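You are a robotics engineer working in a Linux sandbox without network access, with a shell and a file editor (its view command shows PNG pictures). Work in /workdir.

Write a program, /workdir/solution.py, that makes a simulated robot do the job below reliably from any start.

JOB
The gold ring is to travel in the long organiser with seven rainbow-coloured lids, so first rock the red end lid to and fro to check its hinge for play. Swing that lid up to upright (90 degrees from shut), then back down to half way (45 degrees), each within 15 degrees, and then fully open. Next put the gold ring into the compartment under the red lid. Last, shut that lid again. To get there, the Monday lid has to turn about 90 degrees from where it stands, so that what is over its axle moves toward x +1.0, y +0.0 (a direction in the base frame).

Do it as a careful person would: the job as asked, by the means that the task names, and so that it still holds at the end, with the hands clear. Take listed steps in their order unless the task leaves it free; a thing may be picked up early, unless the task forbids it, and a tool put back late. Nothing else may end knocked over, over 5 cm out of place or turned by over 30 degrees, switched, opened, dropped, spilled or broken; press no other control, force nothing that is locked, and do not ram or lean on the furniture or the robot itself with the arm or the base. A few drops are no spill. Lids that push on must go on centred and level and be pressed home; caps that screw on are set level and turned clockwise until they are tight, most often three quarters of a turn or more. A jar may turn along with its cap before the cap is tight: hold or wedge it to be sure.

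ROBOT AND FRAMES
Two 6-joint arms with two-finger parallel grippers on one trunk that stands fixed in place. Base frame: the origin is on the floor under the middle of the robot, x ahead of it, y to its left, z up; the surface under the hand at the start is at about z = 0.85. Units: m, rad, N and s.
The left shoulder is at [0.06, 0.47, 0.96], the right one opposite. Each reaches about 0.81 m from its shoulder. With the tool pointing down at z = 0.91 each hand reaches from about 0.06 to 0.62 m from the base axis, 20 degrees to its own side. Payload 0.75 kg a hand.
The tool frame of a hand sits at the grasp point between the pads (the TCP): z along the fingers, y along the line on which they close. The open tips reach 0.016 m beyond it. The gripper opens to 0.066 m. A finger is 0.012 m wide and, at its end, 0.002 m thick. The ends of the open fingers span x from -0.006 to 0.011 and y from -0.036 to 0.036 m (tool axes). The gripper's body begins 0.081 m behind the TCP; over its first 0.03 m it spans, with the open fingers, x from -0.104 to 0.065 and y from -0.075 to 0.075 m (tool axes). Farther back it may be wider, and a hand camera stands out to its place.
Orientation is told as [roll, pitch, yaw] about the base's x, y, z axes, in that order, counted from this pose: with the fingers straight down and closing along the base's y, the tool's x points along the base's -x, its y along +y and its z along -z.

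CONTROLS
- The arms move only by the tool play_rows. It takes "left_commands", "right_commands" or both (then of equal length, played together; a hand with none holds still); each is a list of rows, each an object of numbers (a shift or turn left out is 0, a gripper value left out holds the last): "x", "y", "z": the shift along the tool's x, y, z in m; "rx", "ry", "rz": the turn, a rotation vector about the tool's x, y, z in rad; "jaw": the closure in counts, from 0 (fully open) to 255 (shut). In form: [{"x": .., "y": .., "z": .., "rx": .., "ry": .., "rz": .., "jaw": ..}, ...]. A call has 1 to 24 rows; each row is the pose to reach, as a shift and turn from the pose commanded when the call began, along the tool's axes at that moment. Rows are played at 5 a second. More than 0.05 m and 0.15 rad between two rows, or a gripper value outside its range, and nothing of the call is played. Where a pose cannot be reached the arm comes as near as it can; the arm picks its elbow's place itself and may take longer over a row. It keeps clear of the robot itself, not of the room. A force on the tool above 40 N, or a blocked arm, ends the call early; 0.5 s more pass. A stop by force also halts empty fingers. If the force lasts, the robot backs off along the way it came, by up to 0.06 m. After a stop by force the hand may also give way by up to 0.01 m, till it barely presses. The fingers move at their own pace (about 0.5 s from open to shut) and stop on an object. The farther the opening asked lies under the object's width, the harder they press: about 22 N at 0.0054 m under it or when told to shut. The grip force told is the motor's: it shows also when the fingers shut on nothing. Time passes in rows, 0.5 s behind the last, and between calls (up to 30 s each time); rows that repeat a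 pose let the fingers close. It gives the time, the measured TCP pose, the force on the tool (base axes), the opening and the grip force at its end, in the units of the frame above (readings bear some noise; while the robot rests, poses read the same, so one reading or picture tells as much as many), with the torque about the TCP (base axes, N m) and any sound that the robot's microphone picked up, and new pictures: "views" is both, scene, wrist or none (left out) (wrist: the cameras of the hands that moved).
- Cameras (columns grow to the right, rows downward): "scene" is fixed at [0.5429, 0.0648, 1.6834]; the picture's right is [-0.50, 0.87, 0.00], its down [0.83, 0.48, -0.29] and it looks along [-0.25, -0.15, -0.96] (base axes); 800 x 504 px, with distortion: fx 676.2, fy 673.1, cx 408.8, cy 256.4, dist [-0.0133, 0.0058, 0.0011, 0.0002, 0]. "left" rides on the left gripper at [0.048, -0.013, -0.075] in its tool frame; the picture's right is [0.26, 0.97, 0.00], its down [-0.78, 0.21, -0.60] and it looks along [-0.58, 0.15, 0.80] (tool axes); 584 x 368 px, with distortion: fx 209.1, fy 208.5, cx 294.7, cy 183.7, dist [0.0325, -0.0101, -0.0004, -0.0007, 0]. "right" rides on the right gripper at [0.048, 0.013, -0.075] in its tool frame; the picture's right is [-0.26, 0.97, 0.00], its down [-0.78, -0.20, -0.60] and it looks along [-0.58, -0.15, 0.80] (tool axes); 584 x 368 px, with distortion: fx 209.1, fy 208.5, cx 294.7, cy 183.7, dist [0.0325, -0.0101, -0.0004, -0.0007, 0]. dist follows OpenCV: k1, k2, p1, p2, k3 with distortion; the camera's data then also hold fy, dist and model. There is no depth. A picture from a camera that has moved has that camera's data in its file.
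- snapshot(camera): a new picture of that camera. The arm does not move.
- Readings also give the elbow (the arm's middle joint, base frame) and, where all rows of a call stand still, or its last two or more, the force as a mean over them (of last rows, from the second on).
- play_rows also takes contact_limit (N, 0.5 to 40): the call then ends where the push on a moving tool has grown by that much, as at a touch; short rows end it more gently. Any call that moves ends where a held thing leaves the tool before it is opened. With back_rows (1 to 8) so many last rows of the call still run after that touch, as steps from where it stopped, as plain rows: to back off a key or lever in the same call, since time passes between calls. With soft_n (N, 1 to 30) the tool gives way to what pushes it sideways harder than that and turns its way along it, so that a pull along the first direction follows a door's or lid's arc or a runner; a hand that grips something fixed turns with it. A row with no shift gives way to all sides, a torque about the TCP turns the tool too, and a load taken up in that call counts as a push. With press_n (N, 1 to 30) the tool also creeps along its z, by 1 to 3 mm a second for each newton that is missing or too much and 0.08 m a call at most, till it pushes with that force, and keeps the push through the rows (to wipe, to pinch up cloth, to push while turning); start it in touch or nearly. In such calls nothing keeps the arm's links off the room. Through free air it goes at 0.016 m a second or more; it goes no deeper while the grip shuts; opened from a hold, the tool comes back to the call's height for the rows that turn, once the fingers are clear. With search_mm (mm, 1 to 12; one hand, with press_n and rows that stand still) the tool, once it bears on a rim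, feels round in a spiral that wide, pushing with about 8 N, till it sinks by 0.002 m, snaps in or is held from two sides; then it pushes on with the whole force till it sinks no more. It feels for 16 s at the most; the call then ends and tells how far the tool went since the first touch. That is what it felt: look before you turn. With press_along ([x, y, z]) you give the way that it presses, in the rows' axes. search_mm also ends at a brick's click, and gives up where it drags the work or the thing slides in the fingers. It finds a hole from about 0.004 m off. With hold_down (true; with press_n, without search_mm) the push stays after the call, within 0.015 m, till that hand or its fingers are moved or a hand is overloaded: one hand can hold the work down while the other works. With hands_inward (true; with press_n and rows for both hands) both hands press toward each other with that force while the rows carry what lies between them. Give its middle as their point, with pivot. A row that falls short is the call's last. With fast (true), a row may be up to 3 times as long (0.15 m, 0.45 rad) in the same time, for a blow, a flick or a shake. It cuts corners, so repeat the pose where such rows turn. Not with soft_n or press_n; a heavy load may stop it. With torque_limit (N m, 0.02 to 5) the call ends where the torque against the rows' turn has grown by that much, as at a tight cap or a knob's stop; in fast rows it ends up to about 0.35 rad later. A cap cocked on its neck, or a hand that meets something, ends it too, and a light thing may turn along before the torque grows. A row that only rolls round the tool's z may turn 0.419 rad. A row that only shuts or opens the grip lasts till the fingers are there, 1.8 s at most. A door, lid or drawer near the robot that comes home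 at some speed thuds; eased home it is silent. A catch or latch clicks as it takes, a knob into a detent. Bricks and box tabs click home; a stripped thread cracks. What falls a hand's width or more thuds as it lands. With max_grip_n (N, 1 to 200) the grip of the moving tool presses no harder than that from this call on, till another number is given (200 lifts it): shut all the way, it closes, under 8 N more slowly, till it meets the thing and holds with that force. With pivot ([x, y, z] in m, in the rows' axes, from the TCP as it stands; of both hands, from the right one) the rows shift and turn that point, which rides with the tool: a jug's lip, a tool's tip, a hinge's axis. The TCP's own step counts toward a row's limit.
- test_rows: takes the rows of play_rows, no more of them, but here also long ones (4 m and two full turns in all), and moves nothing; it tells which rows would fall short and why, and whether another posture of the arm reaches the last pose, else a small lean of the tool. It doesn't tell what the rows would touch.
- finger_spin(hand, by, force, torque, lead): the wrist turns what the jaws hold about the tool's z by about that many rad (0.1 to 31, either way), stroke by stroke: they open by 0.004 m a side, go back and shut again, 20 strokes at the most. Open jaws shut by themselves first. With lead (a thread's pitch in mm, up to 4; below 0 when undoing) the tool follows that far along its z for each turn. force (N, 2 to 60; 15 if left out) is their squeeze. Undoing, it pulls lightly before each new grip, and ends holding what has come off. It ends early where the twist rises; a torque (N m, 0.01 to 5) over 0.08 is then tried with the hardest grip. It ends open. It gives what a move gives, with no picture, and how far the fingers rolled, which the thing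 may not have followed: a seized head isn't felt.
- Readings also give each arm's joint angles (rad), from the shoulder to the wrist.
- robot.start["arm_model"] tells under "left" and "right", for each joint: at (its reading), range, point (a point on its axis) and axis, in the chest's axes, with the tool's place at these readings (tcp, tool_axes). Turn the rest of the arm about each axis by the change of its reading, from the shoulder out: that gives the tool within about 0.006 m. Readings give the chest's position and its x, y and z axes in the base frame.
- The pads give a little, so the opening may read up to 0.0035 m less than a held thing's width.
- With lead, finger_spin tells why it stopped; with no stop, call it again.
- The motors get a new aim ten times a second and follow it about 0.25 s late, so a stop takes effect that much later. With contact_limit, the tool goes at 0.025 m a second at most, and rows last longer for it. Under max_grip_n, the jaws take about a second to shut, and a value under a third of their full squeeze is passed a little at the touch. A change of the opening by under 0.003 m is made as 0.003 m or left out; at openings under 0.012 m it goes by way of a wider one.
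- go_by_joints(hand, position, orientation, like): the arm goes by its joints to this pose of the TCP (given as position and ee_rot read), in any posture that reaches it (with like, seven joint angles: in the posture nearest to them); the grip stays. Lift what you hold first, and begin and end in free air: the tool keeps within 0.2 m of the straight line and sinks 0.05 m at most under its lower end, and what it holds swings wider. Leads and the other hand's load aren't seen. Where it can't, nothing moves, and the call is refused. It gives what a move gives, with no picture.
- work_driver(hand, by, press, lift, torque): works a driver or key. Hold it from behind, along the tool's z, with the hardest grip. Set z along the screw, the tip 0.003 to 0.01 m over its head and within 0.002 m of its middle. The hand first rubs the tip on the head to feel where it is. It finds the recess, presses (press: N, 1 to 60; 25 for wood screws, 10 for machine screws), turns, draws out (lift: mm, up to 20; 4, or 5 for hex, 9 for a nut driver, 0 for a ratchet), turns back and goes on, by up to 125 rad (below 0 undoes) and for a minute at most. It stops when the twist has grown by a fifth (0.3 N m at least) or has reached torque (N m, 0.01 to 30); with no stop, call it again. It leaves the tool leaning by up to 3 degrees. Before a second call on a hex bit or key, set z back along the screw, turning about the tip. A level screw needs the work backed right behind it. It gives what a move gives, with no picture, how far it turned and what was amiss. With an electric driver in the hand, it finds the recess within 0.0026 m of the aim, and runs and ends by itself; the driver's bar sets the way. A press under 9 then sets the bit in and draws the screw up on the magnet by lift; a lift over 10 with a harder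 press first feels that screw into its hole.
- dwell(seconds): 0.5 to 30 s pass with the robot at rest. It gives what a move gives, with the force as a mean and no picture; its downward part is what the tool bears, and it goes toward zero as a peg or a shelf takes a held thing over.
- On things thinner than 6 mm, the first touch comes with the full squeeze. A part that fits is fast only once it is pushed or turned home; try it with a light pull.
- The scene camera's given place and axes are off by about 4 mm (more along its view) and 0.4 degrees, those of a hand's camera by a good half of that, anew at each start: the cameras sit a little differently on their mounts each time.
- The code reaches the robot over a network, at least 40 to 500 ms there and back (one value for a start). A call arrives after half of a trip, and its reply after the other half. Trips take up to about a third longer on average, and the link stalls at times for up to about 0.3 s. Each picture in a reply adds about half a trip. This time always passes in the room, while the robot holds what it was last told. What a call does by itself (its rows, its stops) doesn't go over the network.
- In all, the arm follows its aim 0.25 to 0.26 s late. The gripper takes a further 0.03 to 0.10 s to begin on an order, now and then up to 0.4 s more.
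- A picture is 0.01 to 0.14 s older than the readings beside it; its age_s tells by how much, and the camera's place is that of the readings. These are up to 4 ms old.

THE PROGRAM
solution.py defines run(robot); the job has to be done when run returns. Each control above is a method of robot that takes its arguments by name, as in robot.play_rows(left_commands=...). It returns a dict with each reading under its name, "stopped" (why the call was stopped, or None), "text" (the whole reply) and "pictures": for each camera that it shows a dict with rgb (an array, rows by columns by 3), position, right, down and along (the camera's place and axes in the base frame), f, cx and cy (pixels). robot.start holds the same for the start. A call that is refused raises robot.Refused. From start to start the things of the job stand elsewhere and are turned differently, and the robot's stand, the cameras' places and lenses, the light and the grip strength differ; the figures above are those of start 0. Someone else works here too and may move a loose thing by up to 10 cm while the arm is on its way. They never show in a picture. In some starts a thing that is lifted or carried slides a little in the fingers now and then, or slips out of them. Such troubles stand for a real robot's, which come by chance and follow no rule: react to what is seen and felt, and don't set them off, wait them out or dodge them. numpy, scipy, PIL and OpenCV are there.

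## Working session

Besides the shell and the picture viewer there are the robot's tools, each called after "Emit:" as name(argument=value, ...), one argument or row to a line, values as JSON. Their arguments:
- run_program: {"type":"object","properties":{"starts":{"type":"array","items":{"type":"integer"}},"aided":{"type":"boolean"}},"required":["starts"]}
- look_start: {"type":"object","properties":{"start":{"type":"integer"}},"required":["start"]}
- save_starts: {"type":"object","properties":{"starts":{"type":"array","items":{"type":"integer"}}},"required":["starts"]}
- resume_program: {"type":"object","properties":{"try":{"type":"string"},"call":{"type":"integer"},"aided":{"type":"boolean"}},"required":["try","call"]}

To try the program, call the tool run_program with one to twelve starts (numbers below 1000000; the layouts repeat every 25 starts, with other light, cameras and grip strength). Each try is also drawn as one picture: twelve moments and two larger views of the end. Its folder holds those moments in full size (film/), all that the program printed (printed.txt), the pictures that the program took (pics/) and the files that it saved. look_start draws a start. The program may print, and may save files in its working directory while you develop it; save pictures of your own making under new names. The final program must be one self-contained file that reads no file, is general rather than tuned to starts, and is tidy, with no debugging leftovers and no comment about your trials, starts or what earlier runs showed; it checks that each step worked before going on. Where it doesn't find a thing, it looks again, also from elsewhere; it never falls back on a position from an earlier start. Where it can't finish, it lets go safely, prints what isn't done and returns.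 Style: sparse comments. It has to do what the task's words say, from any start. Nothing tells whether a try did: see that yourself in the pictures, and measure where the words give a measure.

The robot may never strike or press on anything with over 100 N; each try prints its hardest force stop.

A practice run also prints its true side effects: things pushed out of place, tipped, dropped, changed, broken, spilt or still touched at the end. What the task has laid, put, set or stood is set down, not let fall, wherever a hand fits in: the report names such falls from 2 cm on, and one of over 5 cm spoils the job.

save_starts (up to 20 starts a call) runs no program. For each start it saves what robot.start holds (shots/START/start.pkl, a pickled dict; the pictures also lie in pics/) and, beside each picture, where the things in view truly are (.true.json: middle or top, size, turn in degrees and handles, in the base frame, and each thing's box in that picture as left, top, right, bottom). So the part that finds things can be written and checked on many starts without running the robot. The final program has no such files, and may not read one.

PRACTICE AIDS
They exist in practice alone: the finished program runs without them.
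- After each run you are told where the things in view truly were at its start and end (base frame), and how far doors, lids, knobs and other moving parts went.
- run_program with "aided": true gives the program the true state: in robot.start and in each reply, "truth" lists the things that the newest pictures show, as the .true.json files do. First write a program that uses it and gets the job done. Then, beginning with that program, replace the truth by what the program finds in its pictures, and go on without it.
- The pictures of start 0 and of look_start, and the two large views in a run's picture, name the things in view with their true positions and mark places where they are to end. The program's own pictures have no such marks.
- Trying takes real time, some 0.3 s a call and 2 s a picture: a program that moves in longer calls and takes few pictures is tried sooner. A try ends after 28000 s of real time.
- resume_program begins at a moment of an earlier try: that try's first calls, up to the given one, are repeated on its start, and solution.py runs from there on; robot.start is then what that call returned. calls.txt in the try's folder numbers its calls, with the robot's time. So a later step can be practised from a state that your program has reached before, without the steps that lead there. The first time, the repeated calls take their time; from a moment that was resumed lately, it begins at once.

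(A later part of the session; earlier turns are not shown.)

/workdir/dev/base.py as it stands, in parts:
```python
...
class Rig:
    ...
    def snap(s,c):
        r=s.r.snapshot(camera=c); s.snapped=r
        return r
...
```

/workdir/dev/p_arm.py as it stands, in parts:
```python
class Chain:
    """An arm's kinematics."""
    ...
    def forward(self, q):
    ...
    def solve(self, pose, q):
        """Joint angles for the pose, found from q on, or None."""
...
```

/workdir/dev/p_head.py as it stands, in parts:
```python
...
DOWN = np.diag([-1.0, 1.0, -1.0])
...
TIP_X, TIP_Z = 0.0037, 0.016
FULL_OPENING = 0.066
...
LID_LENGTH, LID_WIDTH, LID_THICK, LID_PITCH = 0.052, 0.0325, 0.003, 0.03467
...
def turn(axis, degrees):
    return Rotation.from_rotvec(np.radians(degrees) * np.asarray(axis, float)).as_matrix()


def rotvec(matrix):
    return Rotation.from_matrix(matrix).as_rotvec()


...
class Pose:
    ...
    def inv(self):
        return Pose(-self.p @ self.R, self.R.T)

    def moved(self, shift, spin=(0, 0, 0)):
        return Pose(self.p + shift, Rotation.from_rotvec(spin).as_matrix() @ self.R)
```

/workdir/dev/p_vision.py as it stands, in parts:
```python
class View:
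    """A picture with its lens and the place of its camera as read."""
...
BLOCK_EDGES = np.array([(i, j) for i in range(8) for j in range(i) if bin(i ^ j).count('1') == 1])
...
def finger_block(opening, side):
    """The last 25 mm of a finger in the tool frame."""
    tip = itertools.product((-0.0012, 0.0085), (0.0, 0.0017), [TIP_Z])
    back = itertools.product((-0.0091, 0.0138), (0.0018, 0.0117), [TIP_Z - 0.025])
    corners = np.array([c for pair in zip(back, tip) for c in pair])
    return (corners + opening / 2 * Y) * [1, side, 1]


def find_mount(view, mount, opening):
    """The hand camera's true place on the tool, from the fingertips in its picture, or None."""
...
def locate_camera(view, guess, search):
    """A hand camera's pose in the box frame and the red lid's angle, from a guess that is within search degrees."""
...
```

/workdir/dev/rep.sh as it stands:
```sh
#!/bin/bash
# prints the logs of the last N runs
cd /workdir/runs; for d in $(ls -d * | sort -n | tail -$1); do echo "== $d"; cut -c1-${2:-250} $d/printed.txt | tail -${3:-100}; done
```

```bash
cd /workdir/dev; cp x_base.py x_base_old.py; cat > p_hand.py <<'E'
class Hand:
    """Moves an arm by the true pose of its tool, allowing for the joints' friction."""

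    def __init__(self, robot, name):
        self.robot, self.name, self.reply = robot, name, robot.start
        self.chain = Chain(robot.start['arm_model'][name],
                           Pose(robot.start['chest position'], np.array(robot.start['chest axes']).T))
        self.command = self.read
        self.nominal_mount = self.mount = self.read.inv() * View(robot.start['pictures'][name]).pose
        self.fix = Pose()
        # How far each joint's command leads it while it turns backward and forward.
        self.slack = np.array([[-3, -30, -5, -3, -6, -3], [3, 5, 5, 3, 2, 3]]) / 1000

    @property
    def read(self):
        return Pose(self.reply[self.name + '_position'],
                    Rotation.from_euler('xyz', self.reply[self.name + '_ee_rot']).as_matrix() @ DOWN)

    @property
    def pose(self):
        return self.read * self.fix

    @property
    def opening(self):
        return self.reply[self.name + '_grip_width']

    def joints(self, pose):
        return self.chain.solve(pose, np.array(self.reply[self.name + '_joint angles'])[self.chain.used])

    def play(self, commands, jaw=None, **options):
        poses = [pose for a, b in zip([self.command] + commands, commands) for pose in between(a, b, 0.045, 0.14)]
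        for first in range(0, len(poses), 24):
            rows = []
            for pose in poses[first:first + 24]:
                step = self.command.inv() * pose
                rows.append(dict(zip(('x', 'y', 'z', 'rx', 'ry', 'rz'), np.r_[step.p, rotvec(step.R)].tolist())))
                if jaw is not None:
                    rows[-1]['jaw'] = jaw
            self.reply = self.robot.play_rows(**{self.name + '_commands': rows}, **options)
            self.command = pose
            if self.reply['stopped']:
                print('STOP', self.reply['stopped'])
                self.command = self.read
                return

    def move(self, *goals, step=0.02, free=True, **options):
        path = [self.read]
        for goal in goals:
            path += between(path[-1], goal * self.fix.inv(), step, 6 * step)
        q = begin = self.joints(self.read)
        lead = self.joints(self.command) - q
        anchor, way, commands = q, np.zeros(6), []
        for pose in path[1:]:
            last, q = q, self.chain.solve(pose, q)
            turning = np.abs(q - anchor) > 0.001
            way = np.where(turning, np.sign(q - anchor), way)
            anchor = np.where(turning, q, anchor)
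            before, lead = lead, np.select([way < 0, way > 0], self.slack, lead)
            if np.abs(lead - before)[1] > 0.01:
                commands.append(self.chain.forward(last + lead)[0])
            commands.append(self.chain.forward(q + lead)[0])
        self.play(commands, **options)
        q = self.joints(self.read)
        lead = self.joints(self.command) - q
        if free:
            for row, sign in enumerate((-1, 1)):
                learnt = (way == sign) & ((q - begin) * sign > -1)
                self.slack[row, learnt] = lead[learnt]
        LOG.append(dict(h=self.name, way=way, moved=q - begin, lead=lead, q=q, err=self.pose.p - goals[-1].p,
                        rot=rotvec(self.pose.R @ goals[-1].R.T)))


E
cat >> p_head.py <<'E'
def between(a, b, shift, spin):
    """Evenly spaced poses from after a up to b."""
    way, twist = b.p - a.p, rotvec(b.R @ a.R.T)
    count = max(1, int(np.ceil(max(np.linalg.norm(way) / shift, np.linalg.norm(twist) / spin))))
    return [a.moved(way * i / count, twist * i / count) for i in range(1, count + 1)]


E
cat > x_base.py <<'E'
import pickle
np.set_printoptions(precision=4, suppress=True, linewidth=170)
def truth(r,name):
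    for x in r.get('truth') or []:
        if x['name']==name: return x
LOG=[]
def hook_R(pitch,side=1):
    z=np.array([np.sin(np.radians(pitch)),0,-np.cos(np.radians(pitch))]); x=side*Y
    return np.array([x,np.cross(z,x),z]).T
E
cat > e8.py <<'E'
def run(robot):
    L=Hand(robot,'left'); Rr=Hand(robot,'right')
    rng=np.random.default_rng(0)
    Rr.move(Pose([0.25,-0.33,1.08],DOWN),step=0.04)
    for P in (Pose([0.42,-0.03,0.97],turn(Z,-45)@turn(Y,-25)@DOWN),Pose([0.45,-0.03,0.97],turn(Z,-15)@hook_R(63)),Pose([0.33,0.1,0.95],turn(Z,-50)@DOWN)):
        L.move(P,step=0.04)
        for i in range(14):
            G=P.moved(rng.uniform(-1,1,3)*0.025) if i%2==0 else G.moved(rng.uniform(-1,1,3)*0.004)
            L.move(G,step=rng.choice([0.005,0.02]))
    L.move(Pose([0.28,0.25,1.08],DOWN),step=0.04)
    for P in (Pose([0.42,-0.03,0.97],turn(Z,45)@turn(Y,-20)@DOWN),):
        Rr.move(P,step=0.04)
        for i in range(14):
            G=P.moved(rng.uniform(-1,1,3)*0.025) if i%2==0 else G.moved(rng.uniform(-1,1,3)*0.004)
            Rr.move(G,step=rng.choice([0.005,0.02]))
    pickle.dump(LOG,open('log.pkl','wb'))
E
cat p_head.py p_vision.py p_arm.py p_hand.py x_base.py e8.py > ../solution.py; tail -22 p_head.py
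```

```text
        self.p, self.R = np.array(p, float), np.array(R, float)

    def __mul__(self, other):
        return Pose(self(other.p), self.R @ other.R)

    def __call__(self, points):
        return np.asarray(points, float) @ self.R.T + self.p

    def inv(self):
        return Pose(-self.p @ self.R, self.R.T)

    def moved(self, shift, spin=(0, 0, 0)):
        return Pose(self.p + shift, Rotation.from_rotvec(spin).as_matrix() @ self.R)


def between(a, b, shift, spin):
    """Evenly spaced poses from after a up to b."""
    way, twist = b.p - a.p, rotvec(b.R @ a.R.T)
    count = max(1, int(np.ceil(max(np.linalg.norm(way) / shift, np.linalg.norm(twist) / spin))))
    return [a.moved(way * i / count, twist * i / count) for i in range(1, count + 1)]
```

Emit:
run_program(
  starts=[1],
  aided=true,
)

```text
start 1: the program ran to its end; ended at 110 s after 62 calls; force stops 0; side effects: none; picture: runs/013_start1/film.png
truly, at the start (base frame, m): Monday lid middle [0.477, -0.036, 0.876], turned to -0.0 degrees (shut 0.0, open 120.0); gold ring middle [0.454, 0.111, 0.853], turned 169.0 degrees; Monday compartment top [0.48, -0.036, 0.853], turned -90.0 degrees; Thursday lid middle [0.477, -0.14, 0.876], turned to -0.0 degrees (shut 0.0, open 120.0); Friday lid middle [0.477, -0.175, 0.876], turned to -0.0 degrees (shut 0.0, open 120.0); Wednesday lid middle [0.477, -0.105, 0.876], turned to -0.0 degrees (shut 0.0, open 120.0); Saturday lid middle [0.477, -0.209, 0.876], turned to -0.0 degrees (shut 0.0, open 120.0); Tuesday lid middle [0.477, -0.071, 0.876], turned to -0.0 degrees (shut 0.0, open 120.0); weekly pill organiser middle [0.48, -0.14, 0.862], turned -90.0 degrees; Sunday lid middle [0.477, -0.244, 0.876], turned to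 -0.0 degrees (shut 0.0, open 120.0); travel bottle cap middle [0.61, 0.18, 0.968], turned -80.0 degrees; mixing cup middle [0.6, 0.07, 0.885], turned -90.0 degrees; travel bottle middle [0.61, 0.18, 0.911], turned -80.0 degrees; sponge middle [0.62, -0.36, 0.866]; vitamin caplet middle [0.693, -0.095, 0.857], turned -90.0 degrees; vitamin caplet middle [0.693, -0.07, 0.857], turned -90.0 degrees
truly, at the end (base frame, m): Monday lid middle [0.477, -0.036, 0.876], turned to -0.0 degrees (shut 0.0, open 120.0); gold ring middle [0.454, 0.111, 0.853], turned 169.0 degrees; Monday compartment top [0.48, -0.036, 0.853], turned -90.0 degrees; Tuesday lid middle [0.477, -0.071, 0.876], turned to -0.0 degrees (shut 0.0, open 120.0); Wednesday lid middle [0.477, -0.105, 0.876], turned to -0.0 degrees (shut 0.0, open 120.0); Thursday lid middle [0.477, -0.14, 0.876], turned to -0.0 degrees (shut 0.0, open 120.0); weekly pill organiser middle [0.48, -0.14, 0.862], turned -90.0 degrees; Friday lid middle [0.477, -0.175, 0.876], turned to -0.0 degrees (shut 0.0, open 120.0); Saturday lid middle [0.477, -0.209, 0.876], turned to -0.0 degrees (shut 0.0, open 120.0); mixing cup middle [0.6, 0.07, 0.885], turned -90.0 degrees; Sunday lid middle [0.477, -0.244, 0.876], turned to -0.0 degrees (shut 0.0, open 120.0); travel bottle cap middle [0.61, 0.18, 0.968], turned -80.0 degrees; vitamin caplet middle [0.693, -0.045, 0.857], turned -90.0 degrees; vitamin caplet middle [0.693, -0.07, 0.857], turned -90.0 degrees; travel bottle middle [0.61, 0.18, 0.911], turned -80.0 degrees; tablet dish middle [0.705, -0.07, 0.855], turned -90.0 degrees
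truly, parts that move: Monday lid turns from 0 (shut) to 120 (open) degrees: -0 at the start, -0 to -0 on the way, -0 at the end; Thursday lid turns from 0 (shut) to 120 (open) degrees: -0 at the start, -0 to -0 on the way, -0 at the end; Friday lid turns from 0 (shut) to 120 (open) degrees: -0 at the start, -0 to -0 on the way, -0 at the end; Wednesday lid turns from 0 (shut) to 120 (open) degrees: -0 at the start, -0 to -0 on the way, -0 at the end; Saturday lid turns from 0 (shut) to 120 (open) degrees: -0 at the start, -0 to -0 on the way, -0 at the end; Tuesday lid turns from 0 (shut) to 120 (open) degrees: -0 at the start, -0 to -0 on the way, -0 at the end; Sunday lid turns from 0 (shut) to 120 (open) degrees: -0 at the start, -0 to -0 on the way, -0 at the end; hand wash bottle pump slides from 0 (shut) to 12 (open) mm: -0 at the start, -0 to -0 on the way, -0 at the end
```

```bash
cd /workdir; cat > dev/alog.py <<'E'
import pickle,numpy as np,sys
L=pickle.load(open(sys.argv[1]+'/log.pkl','rb'))
f=lambda v,w=4:''.join('%*d'%(w,x) for x in np.round(v))
for b in L:
    print(b['h'][0],'err',f(b['err']*1e3,3),' rot',f(b['rot']*1e3),' |moved',f(b['moved']*1e3,5),' |lead',f(b['lead']*1e3),' ',''.join('-0+'[int(w)+1] for w in b['way']))
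E
python3 dev/alog.py runs/013_start1
```

```text
r err   0 -1  3  rot   16 -19  -2  |moved  -264 -652  641   -1  -25 -261  |lead    2 -12   1  -5  12   0   --+-+-
l err  -1  0  1  rot   -4   5  -3  |moved   -71  511 -348  -79 -601 -838  |lead   -2  10 -10  -5  -5   1   -+-+--
l err   1 -1  0  rot   -2   2   0  |moved     2   84  -74   -6  -10    7  |lead    4   2   6  -6 -13   4   ++---+
l err   1 -2 -2  rot    0  -2   1  |moved    -5   -3   12   -4  -10   -3  |lead   -4 -42  20  -3 -15  -2   --+0--
l err   0  3 -1  rot    6  -1  -1  |moved   -19  -59  -44   12  106  -34  |lead    0 -31 -15  -3   9   3   ---++-
l err  -1  0 -7  rot    8   3   0  |moved     7  -12   53   -3  -35   13  |lead    2 -35   5   0  -6   2   +-+0-+
l err   0  1  6  rot   -4  -4   0  |moved    14  111 -241   -2  117    5  |lead    4  10 -12  -6   4   4   ++--++
l err   0  0 -4  rot    4  -2   1  |moved     6    5   34   -7  -31    9  |lead    2   7  -2  -1   1   1   +++--+
l err   0  0  3  rot    3   3   1  |moved    16 -197  354   -8 -152   34  |lead    2 -40  19  -2 -18   2   +-+--+
l err  -1  0  0  rot   -5  -2  -1  |moved    -1  -28   47    0  -28   -2  |lead   -2 -35   9  -3  -9   2   --+0--
l err   0 -1  2  rot   -1  -4   6  |moved   -39  102 -178   15   75  -43  |lead   -4   5  -3   3  -1  -7   -+-++-
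l err   2  1 -2  rot    0   0  -2  |moved    -4  -16   39    7  -20  -11  |lead    0 -36   6   0  -5  -1   0-++--
l err   0  0 -1  rot   -1  -1  -2  |moved    39   -6  -24  -17   32   40  |lead    3 -34 -10  -2   5   4   +---++
l err   0  0  0  rot    1   1   0  |moved     1   -1    3   -1    2    4  |lead    3 -36  11  -3  -9   4   +-+--+
l err   1  0  3  rot   -3  -3   0  |moved   -17   77  -64    6  -19  -17  |lead   -2   4   0   0 -14   1   -+-+--
l err   1 -2 -1  rot    0   0   0  |moved     5   -3   26   -3  -20    7  |lead    2 -45  25  -2 -18   3   +-+--+
l err  -3  1 -1  rot    0  18 -10  |moved   146 -105  455-1150 -350 -167  |lead    3 -34  13 -26  -5  20   +-+--+
l err   0 -1  2  rot   -1  -5  -3  |moved   -41   10   32  -79  -39   65  |lead   -2   5  16 -22  -4  21   -++--+
l err   0  0  1  rot   -3  -7  -3  |moved     8    2   12  -17    3   26  |lead    2   7  12  -8   7  10   +++-++
l err  -1  1 -1  rot   -1   4   4  |moved    26  -29   45    5   23   23  |lead    2 -34  10  -4   5   9   +-++++
l err   0  1 -2  rot    0   2   6  |moved     4   11   -3   -9    4   12  |lead    1   7  -5  -7   1   1   ++--0+
l err   0  0 -1  rot    7  -2   4  |moved     8   50 -185  125   48 -183  |lead   -1   2   3  -5  -4   7   ++-++-
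l err   0  0  2  rot    7   0  -2  |moved    -7    4   -6    4  -11  -10  |lead   -3   5   4 -12  -7  15   -+---+
l err   0  0  0  rot   -1   2   1  |moved   -27  -85  189 -103  -57  139  |lead   -3 -35  13 -16  -7  17   --+--+
l err   0  0  1  rot   -1  -3  -1  |moved     0   -2    0   -6   -1    1  |lead   -2 -34   2  -9  -2   2   00-0+-
l err  -1  2 -3  rot   -1  -3   2  |moved   -33   23  -30    3  -25  -20  |lead   -4   7 -12  13  -6 -20   -+-+--
l err   0 -1  1  rot    5   6  -7  |moved    -2   -3  -21   40   -3  -53  |lead   -3 -34  -6  -3   3   2   0--++-
l err   1  3 -1  rot   -7   5   9  |moved    59  -30   24    7   64   35  |lead    4 -29   3  -3   5   5   +-++++
l err   0  0  0  rot   -2  -1   2  |moved     8  -10    5   -1    6   -8  |lead    4 -28   1   0   5  -3   +-+++-
l err   0  1 -1  rot    6   4   1  |moved   -23  170 -319  143   37 -216  |lead   -2   6  -6  -8   2   7   -+-++-
l err   0 -1  1  rot   -4  -3   4  |moved    -1   17  -44   11    8  -18  |lead   -3   3   0  -4  -1   2   -+-++-
l err   4 -2  3  rot   -8 -17   0  |moved  -160 -365  384 1105  505  231  |lead   -3 -28  11   5   5   3   --++++
l err  -2  2  0  rot    1   7   4  |moved   -57   -6   25   15    2  -57  |lead   -2 -23   3   0   3   1   --+++-
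l err   1  1  2  rot    3  -7   4  |moved    -8   -1    1  -12   -7   -5  |lead   -1   7   3  -9  -8  -4   -++---
l err  -1  1 -1  rot    2   4  -1  |moved    64    2  -77   10   81   57  |lead    4  11  -9  -3   5   5   ++-+++
l err   1 -1  1  rot    1  -2  -1  |moved    -3   10   -9   -4   -5   -2  |lead   -2   8  -1  -7 -13  -3   -+----
l err  -2  2 -1  rot    7   2  -1  |moved    16   76  -97    0   28   16  |lead    3  12 -12   0   4   5   ++-+++
l err   0  0 -1  rot    3   0  -2  |moved    -2   25  -52    1   21   -3  |lead   -3   9  -9   2   2  -2   -+-++-
l err   2 -2  0  rot   -7  -3  -1  |moved    35 -117  250    3 -142   36  |lead    6 -27  10   0  -8   9   +-++-+
l err   0  2  0  rot    4   0  -2  |moved     2    1    7   -3    2    2  |lead    8  12   4  -5   2  14   +++-++
l err   0  1 -1  rot    3   0  -2  |moved   -65  105 -122    0   16  -65  |lead   -2  12 -11   2   2   0   -+-++-
l err   0 -1  1  rot   -5   3  14  |moved    -2   -1  -12    7    9   12  |lead   -1 -28  -6  -3   0   2   0--+++
l err   0 -2  1  rot    1  -6  -3  |moved    33  -50   39  -10   11   18  |lead    2 -31  14   0  -4  -1   +-+-++
l err  -1  1  0  rot    4   0   4  |moved   -11  -11   26    4   -9   -5  |lead   -3 -31  13  -1 -11  -5   --++--
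l err   1  1  0  rot   -4  -3   6  |moved   -15  -54    8    2   38  -14  |lead   -2 -28   7   0   4  -9   --+++-
l err   1 -1  1  rot   -5   0  -3  |moved    -3   -3   13    3  -10  -12  |lead    0 -30  12  -3 -10  -4   --+0--
l err  -1  1  2  rot   -7  -2 -10  |moved  -143 -519  274    1  243  724  |lead    2 -20   9  -3   3  11   --+-++
r err  -1 -1  3  rot    7   0  -6  |moved   268  939 -751  -43 -515 -502  |lead    4  15 -15   1  -1  -6   ++-+--
r err  -1  0 -1  rot   -8   2   5  |moved   -27   39 -112    8   84  -44  |lead   -1  11  -9   3   4  -2   -+-++-
r err   0  2-10  rot  -14  13   6  |moved    -4    2   18    6   -9   -4  |lead   -2 -33   9   0  -6   2   --++-0
r err  -1  0 -3  rot  -16   4   3  |moved    64  -24    5  -32   17   72  |lead    1 -42  16   2  -9   3   +-+-++
r err  -1 -1  2  rot   -3  -6   1  |moved    -9  -21   24    2  -20   -7  |lead   -5 -35   9   7  -6  -4   --++--
r err   1  0 -1  rot    0   3   2  |moved   -21   -1    1   17    2  -24  |lead   -3 -39  13   4  -8   0   --++0-
r err   1  0  1  rot    4   1   1  |moved    -1  -14    8    2    2    0  |lead    4 -39  16  -3 -10   8   +-+-++
r err   1  0  0  rot    5  -2  -7  |moved   -31   80  -14    5  -70  -23  |lead   -2  13 -15   4   3  -6   -+-+--
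r err   0  0 -1  rot    3  -3   2  |moved     0  -14   16    1   -2   -9  |lead   -2 -35   6   4   1  -4   0-+++-
r err   2  1  2  rot    8  -5  -7  |moved    14   31 -153   -5  118   20  |lead    6  10  -8  -3   5   2   ++--++
r err   0  0  0  rot   -4  -1   5  |moved     3   16  -19   -1   14  -10  |lead    5   8  -3  -1   1   1   ++-0+-
r err  -1 -1  2  rot  -10   0   3  |moved    54 -107  209  -24  -94   65  |lead    2 -33  11   2 -12   3   +-+--+
r err   1  0  2  rot    5  -5   4  |moved     1    5   -8    4  -12    1  |lead    4  13  -6   3  -6   9   ++-+-+
r err  -1 -1  0  rot   -1  -1  -2  |moved   -67  -24   78   21  -50  -65  |lead   -3 -30   4   7  -4  -3   --++--
r err  -2  1  0  rot    7   2  -3  |moved    12    4   -7    4   -2   13  |lead    2  16 -13   2   9   4   ++-0++
```

```bash
cd /workdir/dev; python3 - <<'E'
s=open('p_hand.py').read()
s=s.replace("[[-3, -30, -5, -3, -6, -3], [3, 5, 5, 3, 2, 3]]","[[-3, -33, -8, -3, -8, -3], [3, 8, 10, 3, 3, 3]]")
s=s.replace("def move(self, *goals, step=0.02, free=True, **options):","def move(self, *goals, step=0.02, learn=False, **options):")
s=s.replace("""        if free:
            for row, sign in enumerate((-1, 1)):
                learnt = (way == sign) & ((q - begin) * sign > -1)
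                self.slack[row, learnt] = lead[learnt]
""","""        if learn:
            self.slack += 0.6 * (lead - self.slack) * np.array([way < 0, way > 0])
""")
s+='''    def settle(self, goal, within=0.001, **options):
        """Goes to a pose in free air as exactly as the arm can."""
        for _ in range(4):
            self.move(goal, learn=True, **options)
            if np.linalg.norm(self.pose.p - goal.p) < within:
                break

    def lean(self, radians, rows=1):
        """Turns the shoulder's command alone: this presses down or lifts without dragging sideways."""
        q = self.joints(self.command)
        self.play([self.chain.forward(q + radians * (i + 1) / rows * np.eye(6)[1])[0] for i in range(rows)])

    def view(self):
        self.snap = self.robot.snapshot(camera=self.name)
        view = View(self.snap['pictures'][self.name])
        view.read = view.pose * self.nominal_mount.inv()
        if self.mount is self.nominal_mount:
            self.mount = find_mount(view, self.mount, self.opening) or self.mount
            if self.mount is not self.nominal_mount: print('mount', self.name, (self.mount.p - self.nominal_mount.p) * 1e3)
        return view

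    def look(self, box, search=4, tag=''):
        view = self.view()
        guess = box.inv() * view.read * self.fix * self.mount
        found = locate_camera(view, guess, search)
        t = truth(self.snap, 'Monday lid'); o = truth(self.snap, 'weekly pill organiser')
        tr = (t and t['now'], t and t['pivot'], o and (o['yaw'], o['tilt']))
        LOOKS.append(dict(tag=tag, pic=self.snap['pictures'][self.name], guess=(guess.p, guess.R), search=search, truth=tr, mount=(self.mount.p, self.mount.R), opening=self.opening))
        if found is None:
            print('  look failed', tag, tr)
            return None
        eye, angle, good, _ = found
        P = box * eye * self.mount.inv()
        print('  look', tag, 'true-read', np.round((P.p - view.read.p) * 1e3, 1), np.round(np.degrees(rotvec(P.R @ view.read.R.T)), 1), 'ang', angle and round(angle, 1), 'good', round(good, 2), 'truth', tr)
        self.fix = view.read.inv() * P
        return angle


'''
open('p_hand.py','w').write(s)
E
cat >> x_base.py <<'E'
LOOKS=[]
def finger_points(side,opening=FULL_OPENING):
    b=finger_block(opening,side)
    return np.vstack([np.linspace(b[i],b[j],12) for i,j in BLOCK_EDGES])
def extra(h):
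    return [l for l in h.reply['text'].split('\n') if not l.startswith(('left','right','time','chest'))]
def save():
    pickle.dump(LOG,open('log.pkl','wb')); pickle.dump(LOOKS,open('looks.pkl','wb'))
E
cat > e9.py <<'E'
def run(robot):
    try: job(robot)
    finally: save()
def job(robot):
    L=Hand(robot,'left'); Rr=Hand(robot,'right')
    t=truth(robot.start,'Monday lid'); box=Pose(t['pivot'])
    L.view(); Rr.view()
    RH=turn(X,35)@DOWN
    L.move(Pose([0.28,0.2,1.06],DOWN),step=0.04)
    def hold(p): return box*Pose(np.array(p)-RH@[TIP_X,0,TIP_Z],RH)
    Rr.move(hold([-0.04,-0.069,0.05])); Rr.look(box,8,'hold')
    Rr.settle(hold([-0.04,-0.069,0.012]),0.002,jaw=255)
    Rr.move(hold([-0.04,-0.069,0.0]),step=0.005)
    for i in range(10):
        Rr.lean(0.015,2); print('press',np.round(box.inv()(Rr.pose([TIP_X,0,TIP_Z]))*1e3,1),Rr.reply['right_force'],extra(Rr))
        if Rr.reply['right_force'][2]>28: break
    R=turn(Z,-15)@hook_R(63); C=np.array([0.0085,-0.033,TIP_Z])
    def at(p): return box*Pose(np.array(p)-R@C,R)
    def tip(): return box.inv()(L.pose(C))
    L.move(at([-0.08,0,0.05])); L.look(box,8,'hook high')
    L.settle(at([-0.06,0,0.0]),0.002); L.look(box,4,'hook mid')
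    L.settle(at([-0.055,0,-0.008])); L.look(box,4,'hook low')
    L.move(at([-0.0455,0,-0.008]),step=0.003)
    print('tip',tip()*1e3)
    for i in range(24):
        L.lean(-0.01); print('lift',i,np.round(tip()*1e3,1),L.reply['left_force'],L.reply['right_force'],extra(L))
        if tip()[2]>0.012: break
    angle=L.look(box,4,'popped')
    RS=turn(Z,-55)@hook_R(62); pts=(finger_points(-1)-[TIP_X,-0.033,TIP_Z])@RS.T
    def touch(angle,side,gap=0,y=0.003,r=0.035):
        F=turn(Y,angle); q=pts@F+[-r,y,0]
        q=q[(q[:,0]>-LID_LENGTH)&(np.abs(q[:,1])<LID_WIDTH/2)]
        n=-q[:,2].max()-gap if side>0 else LID_THICK-q[:,2].min()+gap
        return box*Pose(F@[-r,y,n]-RS@[TIP_X,-0.033,TIP_Z],RS)
    def aside(P): return P.moved(box.R@[0,0.035,0])
    L.move(at([-0.07,0.01,0.025]))
    L.move(box*Pose(np.array([-0.06,0.04,0.03])-RS@[TIP_X,-0.033,TIP_Z],RS)); angle=L.look(box,8,'turned') or angle
    for target in (90,45,120,20):
        side=1 if target>angle else -1
        P=touch(angle,side,0.008)
        L.move(aside(P),learn=True); L.look(box,4,'aside')
        L.settle(P,0.002)
        L.move(*[touch(a,side) for a in np.linspace(angle,target,6)],step=0.004)
        print('swung',target,extra(L),L.reply['left_force'],(L.pose.p-touch(target,side).p)*1e3)
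        angle=L.look(box,4,'at %d'%target) or target
        if target==20: break
        P=touch(angle,side,0.006); L.move(P,aside(P),step=0.01)
        angle=L.look(box,4,'off %d'%target) or angle
        if target==120:
            Rr.move(hold([-0.04,-0.069,0.06]),step=0.01); Rr.move(Pose([0.25,-0.33,1.08],DOWN),step=0.04)
    L.move(touch(0,-1),step=0.004); L.look(box,4,'down')
    for i in range(10):
        L.lean(0.012,2); print('home',np.round(tip()*1e3,1),L.reply['left_force'],extra(L))
        if L.reply['left_force'][2]>25 or 'click' in L.reply['text']: break
    L.move(touch(0,-1,0.04),step=0.01); L.look(box,4,'end')
E
cat p_head.py p_vision.py p_arm.py p_hand.py x_base.py e9.py > ../solution.py
```

```text
(no output)
```

Emit:
run_program(
  starts=[0],
  aided=true,
)

```text
start 0: the program crashed; ended at 56 s after 48 calls; force stops 2, the hardest at 40 N; side effects: none; picture: runs/014_start0/film.png
truly, at the start (base frame, m): Monday lid middle [0.477, -0.036, 0.876], turned to -0.0 degrees (shut 0.0, open 120.0); gold ring middle [0.465, 0.117, 0.853], turned 36.0 degrees; Monday compartment top [0.48, -0.036, 0.853], turned -90.0 degrees; Wednesday lid middle [0.477, -0.105, 0.876], turned to -0.0 degrees (shut 0.0, open 120.0); Tuesday lid middle [0.477, -0.071, 0.876], turned to -0.0 degrees (shut 0.0, open 120.0); Thursday lid middle [0.477, -0.14, 0.876], turned to -0.0 degrees (shut 0.0, open 120.0); Friday lid middle [0.477, -0.175, 0.876], turned to -0.0 degrees (shut 0.0, open 120.0); weekly pill organiser middle [0.48, -0.14, 0.862], turned -90.0 degrees; Saturday lid middle [0.477, -0.209, 0.876], turned to -0.0 degrees (shut 0.0, open 120.0); Sunday lid middle [0.477, -0.244, 0.876], turned to -0.0 degrees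 (shut 0.0, open 120.0); travel bottle cap middle [0.61, 0.18, 0.968], turned -80.0 degrees; mixing cup middle [0.6, 0.07, 0.885], turned -90.0 degrees; travel bottle middle [0.61, 0.18, 0.911], turned -80.0 degrees; hand wash bottle pump middle [0.715, 0.08, 1.009], slid to -0.0 (shut 0.0, open 0.012)
truly, at the end (base frame, m): Monday lid middle [0.486, -0.024, 0.876], turned to -0.0 degrees (shut 0.0, open 120.0); gold ring middle [0.465, 0.117, 0.853], turned 36.0 degrees; Monday compartment top [0.489, -0.024, 0.853], turned -91.0 degrees; Wednesday lid middle [0.484, -0.093, 0.876], turned to -0.0 degrees (shut 0.0, open 120.0); Thursday lid middle [0.483, -0.127, 0.876], turned to -0.0 degrees (shut 0.0, open 120.0); weekly pill organiser middle [0.487, -0.128, 0.862], turned -91.0 degrees; Tuesday lid middle [0.485, -0.058, 0.876], turned to -0.0 degrees (shut 0.0, open 120.0); Friday lid middle [0.483, -0.162, 0.876], turned to -0.0 degrees (shut 0.0, open 120.0); Saturday lid middle [0.482, -0.197, 0.876], turned to -0.0 degrees (shut 0.0, open 120.0); Sunday lid middle [0.481, -0.231, 0.876], turned to -0.0 degrees (shut 0.0, open 120.0); mixing cup middle [0.6, 0.07, 0.885], turned -90.0 degrees; vitamin caplet middle [0.693, -0.095, 0.857], turned -90.0 degrees; vitamin caplet middle [0.693, -0.07, 0.857], turned -90.0 degrees; vitamin caplet middle [0.693, -0.045, 0.857], turned -90.0 degrees; tablet dish middle [0.705, -0.07, 0.855], turned -90.0 degrees; calcium caplet middle [0.717, -0.095, 0.857], turned -90.0 degrees
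truly, parts that move: Monday lid turns from 0 (shut) to 120 (open) degrees: -0 at the start, -0 to 0.2 on the way, -0 at the end; Wednesday lid turns from 0 (shut) to 120 (open) degrees: -0 at the start, -0 to -0 on the way, -0 at the end; Tuesday lid turns from 0 (shut) to 120 (open) degrees: -0 at the start, -0 to -0 on the way, -0 at the end; Thursday lid turns from 0 (shut) to 120 (open) degrees: -0 at the start, -0 to -0 on the way, -0 at the end; Friday lid turns from 0 (shut) to 120 (open) degrees: -0 at the start, -0 to -0 on the way, -0 at the end; Saturday lid turns from 0 (shut) to 120 (open) degrees: -0 at the start, -0 to -0 on the way, -0 at the end; Sunday lid turns from 0 (shut) to 120 (open) degrees: -0 at the start, -0 to -0 on the way, -0 at the end; hand wash bottle pump slides from 0 (shut) to 12 (open) mm: -0 at the start, -0 to -0 on the way, -0 at the end
] ['stops so far: 1, the hardest at 40 N']
lift 12 [-47.9  -3.8  -1.6] [5.0, -8.1, -6.8] [1.9, 0.9, 1.0] ['stops so far: 1, the hardest at 40 N']
lift 13 [-48.   -3.9  -1.2] [6.9, -13.9, -10.7] [1.3, -0.9, 0.6] ['stops so far: 1, the hardest at 40 N']
lift 14 [-48.   -4.   -0.4] [8.3, -16.9, -13.9] [1.2, 0.9, 2.6] ['stops so far: 1, the hardest at 40 N']
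lift 15 [-48.   -3.9   0.5] [12.6, -21.3, -14.2] [0.2, 0.3, 3.0] ['stops so far: 1, the hardest at 40 N']
lift 16 [-47.5  -3.7   1.1] [13.0, -26.4, -17.5] [2.2, -0.1, 2.9] ['stops so far: 1, the hardest at 40 N']
lift 17 [-47.5  -3.7   1.4] [12.1, -25.8, -19.7] [1.7, 0.5, 2.2] ['stops so far: 1, the hardest at 40 N']
lift 18 [-47.7  -3.6   1.6] [14.9, -27.6, -23.7] [2.5, 0.1, 1.1] ['stops so far: 1, the hardest at 40 N']
STOP stopped in row 1 (left hand): the force on the tool passed its limit at 40 N (the readings are from after the stop); the commanded pose is now the measured one
lift 19 [-48.   -3.3   1.5] [-3.3, 7.8, -0.6] [0.9, 1.6, 0.0] ['stops so far: 2, the hardest at 40 N', 'stopped in row 1 (left hand): the force on the tool passed its limit at 40 N (the readings are from after the stop); the commanded pose is now the measured one']
lift 20 [-48.1  -3.4   1.4] [3.0, -6.3, -2.3] [0.0, 0.6, 1.1] ['stops so far: 2, the hardest at 40 N']
lift 21 [-48.1  -3.1   1.5] [2.3, -1.9, -4.9] [1.2, 0.5, 2.1] ['stops so far: 2, the hardest at 40 N']
lift 22 [-48.2  -3.    1.8] [3.4, -7.2, -8.4] [1.8, -0.1, -0.3] ['stops so far: 2, the hardest at 40 N']
lift 23 [-48.3  -3.    2. ] [3.3, -2.8, -10.8] [1.3, 0.4, 0.6] ['stops so far: 2, the hardest at 40 N']
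  look popped true-read [-14.8 -12.1   0.9] [ 4.6 -1.7 -0.8] ang 0.7 good 0.63 truth (0.1, [0.512, -0.025, 0.876], (-91.0, 1))
Traceback (most recent call last):
  File "solution.py", line 481, in run
    try: job(robot)
         ~~~^^^^^^^
  File "solution.py", line 516, in job
    L.move(box*Pose(np.array([-0.06,0.04,0.03])-RS@[TIP_X,-0.033,TIP_Z],RS)); angle=L.look(box,8,'turned') or angle
    ~~~~~~^^^^^^^^^^^^^^^^^^^^^^^^^^^^^^^^^^^^^^^^^^^^^^^^^^^^^^^^^^^^^^^^^^
  File "solution.py", line 409, in move
    turning = np.abs(q - anchor) > 0.001
                     ~~^~~~~~~~
TypeError: unsupported operand type(s) for -: 'NoneType' and 'float'
```

```bash
cd /workdir; dev/rep.sh 1
```

```text
== 014_start0
mount left [ 2.7949  1.1193 -3.5438]
mount right [-3.1319 -2.1895  2.507 ]
  look hold true-read [-1.1 -1.1 -2.5] [-1.4  3.5 -4.6] ang 0.5 good 0.91 truth (-0.0, [0.503, -0.036, 0.874], (-90.0, 0))
press [-39.5 -67.1   4.5] [-1.9, -4.1, 13.0] []
press [-39.3 -66.6   4.2] [-5.3, -5.6, 16.7] []
press [-39.  -66.3   4.1] [-10.1, -9.1, 21.1] []
press [-38.6 -65.7   3.9] [-18.1, -14.7, 24.1] []
press [-38.4 -65.1   3.8] [-9.3, -10.1, 31.7] []
  look hook high true-read [-10.2 -10.8   1.5] [ 4.4 -2.3 -2. ] ang 0.3 good 0.77 truth (-0.0, [0.508, -0.027, 0.874], (-90.0, 0))
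  look hook mid true-read [-10.8 -10.4   3.5] [ 4.8 -0.7 -1.7] ang 1.0 good 0.65 truth (-0.0, [0.508, -0.026, 0.874], (-90.0, 0))
  look hook low true-read [ -9.6 -11.1   1. ] [ 4.3 -2.  -1.9] ang 0.4 good 0.62 truth (-0.0, [0.508, -0.026, 0.874], (-90.0, 0))
tip [-48.1123  -2.4668  -7.3235]
lift 0 [-48.   -3.4  -7.2] [-5.0, 4.9, 1.2] [-15.2, -10.9, 26.8] []
lift 1 [-47.8  -3.   -7.3] [-4.6, 8.3, -2.1] [-13.9, -10.6, 26.3] []
lift 2 [-47.9  -4.   -6.1] [2.2, -8.1, -4.0] [-13.6, -9.1, 28.2] []
lift 3 [-47.7  -3.9  -5.7] [-2.7, 3.8, -6.3] [-12.0, -8.5, 27.8] []
lift 4 [-47.4  -4.6  -2.7] [2.6, -8.5, -9.7] [-12.0, -8.8, 28.0] []
lift 5 [-47.6  -4.6  -1.8] [2.8, -7.9, -10.1] [-10.5, -8.3, 27.9] []
lift 6 [-47.6  -4.5  -1.7] [4.3, -7.2, -14.1] [-9.7, -8.3, 27.8] []
lift 7 [-47.8  -4.3  -1.6] [4.1, -12.5, -17.6] [-9.6, -6.9, 29.3] []
lift 8 [-47.4  -4.1  -1.5] [10.1, -24.3, -17.9] [-8.9, -6.6, 29.3] []
STOP stopped in row 1 (left hand): the force on the tool passed its limit at 40 N (the readings are from after the stop); the commanded pose is now the measured one
lift 9 [-47.8  -3.6  -2. ] [-4.7, 7.9, -0.6] [0.9, 0.1, 2.4] ['stops so far: 1, the hardest at 40 N', 'stopped in row 1 (left hand): the force on the tool passed its limit at 40 N (the readings are from after the stop); the commanded pose is now the 
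lift 10 [-47.9  -3.8  -1.9] [-1.4, 0.7, -1.9] [0.6, 0.1, 1.7] ['stops so far: 1, the hardest at 40 N']
lift 11 [-47.9  -3.9  -1.8] [2.1, -3.8, -5.1] [1.1, 0.2, 0.8] ['stops so far: 1, the hardest at 40 N']
lift 12 [-47.9  -3.8  -1.6] [5.0, -8.1, -6.8] [1.9, 0.9, 1.0] ['stops so far: 1, the hardest at 40 N']
lift 13 [-48.   -3.9  -1.2] [6.9, -13.9, -10.7] [1.3, -0.9, 0.6] ['stops so far: 1, the hardest at 40 N']
lift 14 [-48.   -4.   -0.4] [8.3, -16.9, -13.9] [1.2, 0.9, 2.6] ['stops so far: 1, the hardest at 40 N']
lift 15 [-48.   -3.9   0.5] [12.6, -21.3, -14.2] [0.2, 0.3, 3.0] ['stops so far: 1, the hardest at 40 N']
lift 16 [-47.5  -3.7   1.1] [13.0, -26.4, -17.5] [2.2, -0.1, 2.9] ['stops so far: 1, the hardest at 40 N']
lift 17 [-47.5  -3.7   1.4] [12.1, -25.8, -19.7] [1.7, 0.5, 2.2] ['stops so far: 1, the hardest at 40 N']
lift 18 [-47.7  -3.6   1.6] [14.9, -27.6, -23.7] [2.5, 0.1, 1.1] ['stops so far: 1, the hardest at 40 N']
STOP stopped in row 1 (left hand): the force on the tool passed its limit at 40 N (the readings are from after the stop); the commanded pose is now the measured one
lift 19 [-48.   -3.3   1.5] [-3.3, 7.8, -0.6] [0.9, 1.6, 0.0] ['stops so far: 2, the hardest at 40 N', 'stopped in row 1 (left hand): the force on the tool passed its limit at 40 N (the readings are from after the stop); the commanded pose is now the
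lift 20 [-48.1  -3.4   1.4] [3.0, -6.3, -2.3] [0.0, 0.6, 1.1] ['stops so far: 2, the hardest at 40 N']
lift 21 [-48.1  -3.1   1.5] [2.3, -1.9, -4.9] [1.2, 0.5, 2.1] ['stops so far: 2, the hardest at 40 N']
lift 22 [-48.2  -3.    1.8] [3.4, -7.2, -8.4] [1.8, -0.1, -0.3] ['stops so far: 2, the hardest at 40 N']
lift 23 [-48.3  -3.    2. ] [3.3, -2.8, -10.8] [1.3, 0.4, 0.6] ['stops so far: 2, the hardest at 40 N']
  look popped true-read [-14.8 -12.1   0.9] [ 4.6 -1.7 -0.8] ang 0.7 good 0.63 truth (0.1, [0.512, -0.025, 0.876], (-91.0, 1))
Traceback (most recent call last):
  File "solution.py", line 481, in run
    try: job(robot)
         ~~~^^^^^^^
  File "solution.py", line 516, in job
    L.move(box*Pose(np.array([-0.06,0.04,0.03])-RS@[TIP_X,-0.033,TIP_Z],RS)); angle=L.look(box,8,'turned') or angle
    ~~~~~~^^^^^^^^^^^^^^^^^^^^^^^^^^^^^^^^^^^^^^^^^^^^^^^^^^^^^^^^^^^^^^^^^^
  File "solution.py", line 409, in move
    turning = np.abs(q - anchor) > 0.001
                     ~~^~~~~~~~
TypeError: unsupported operand type(s) for -: 'NoneType' and 'float'
```

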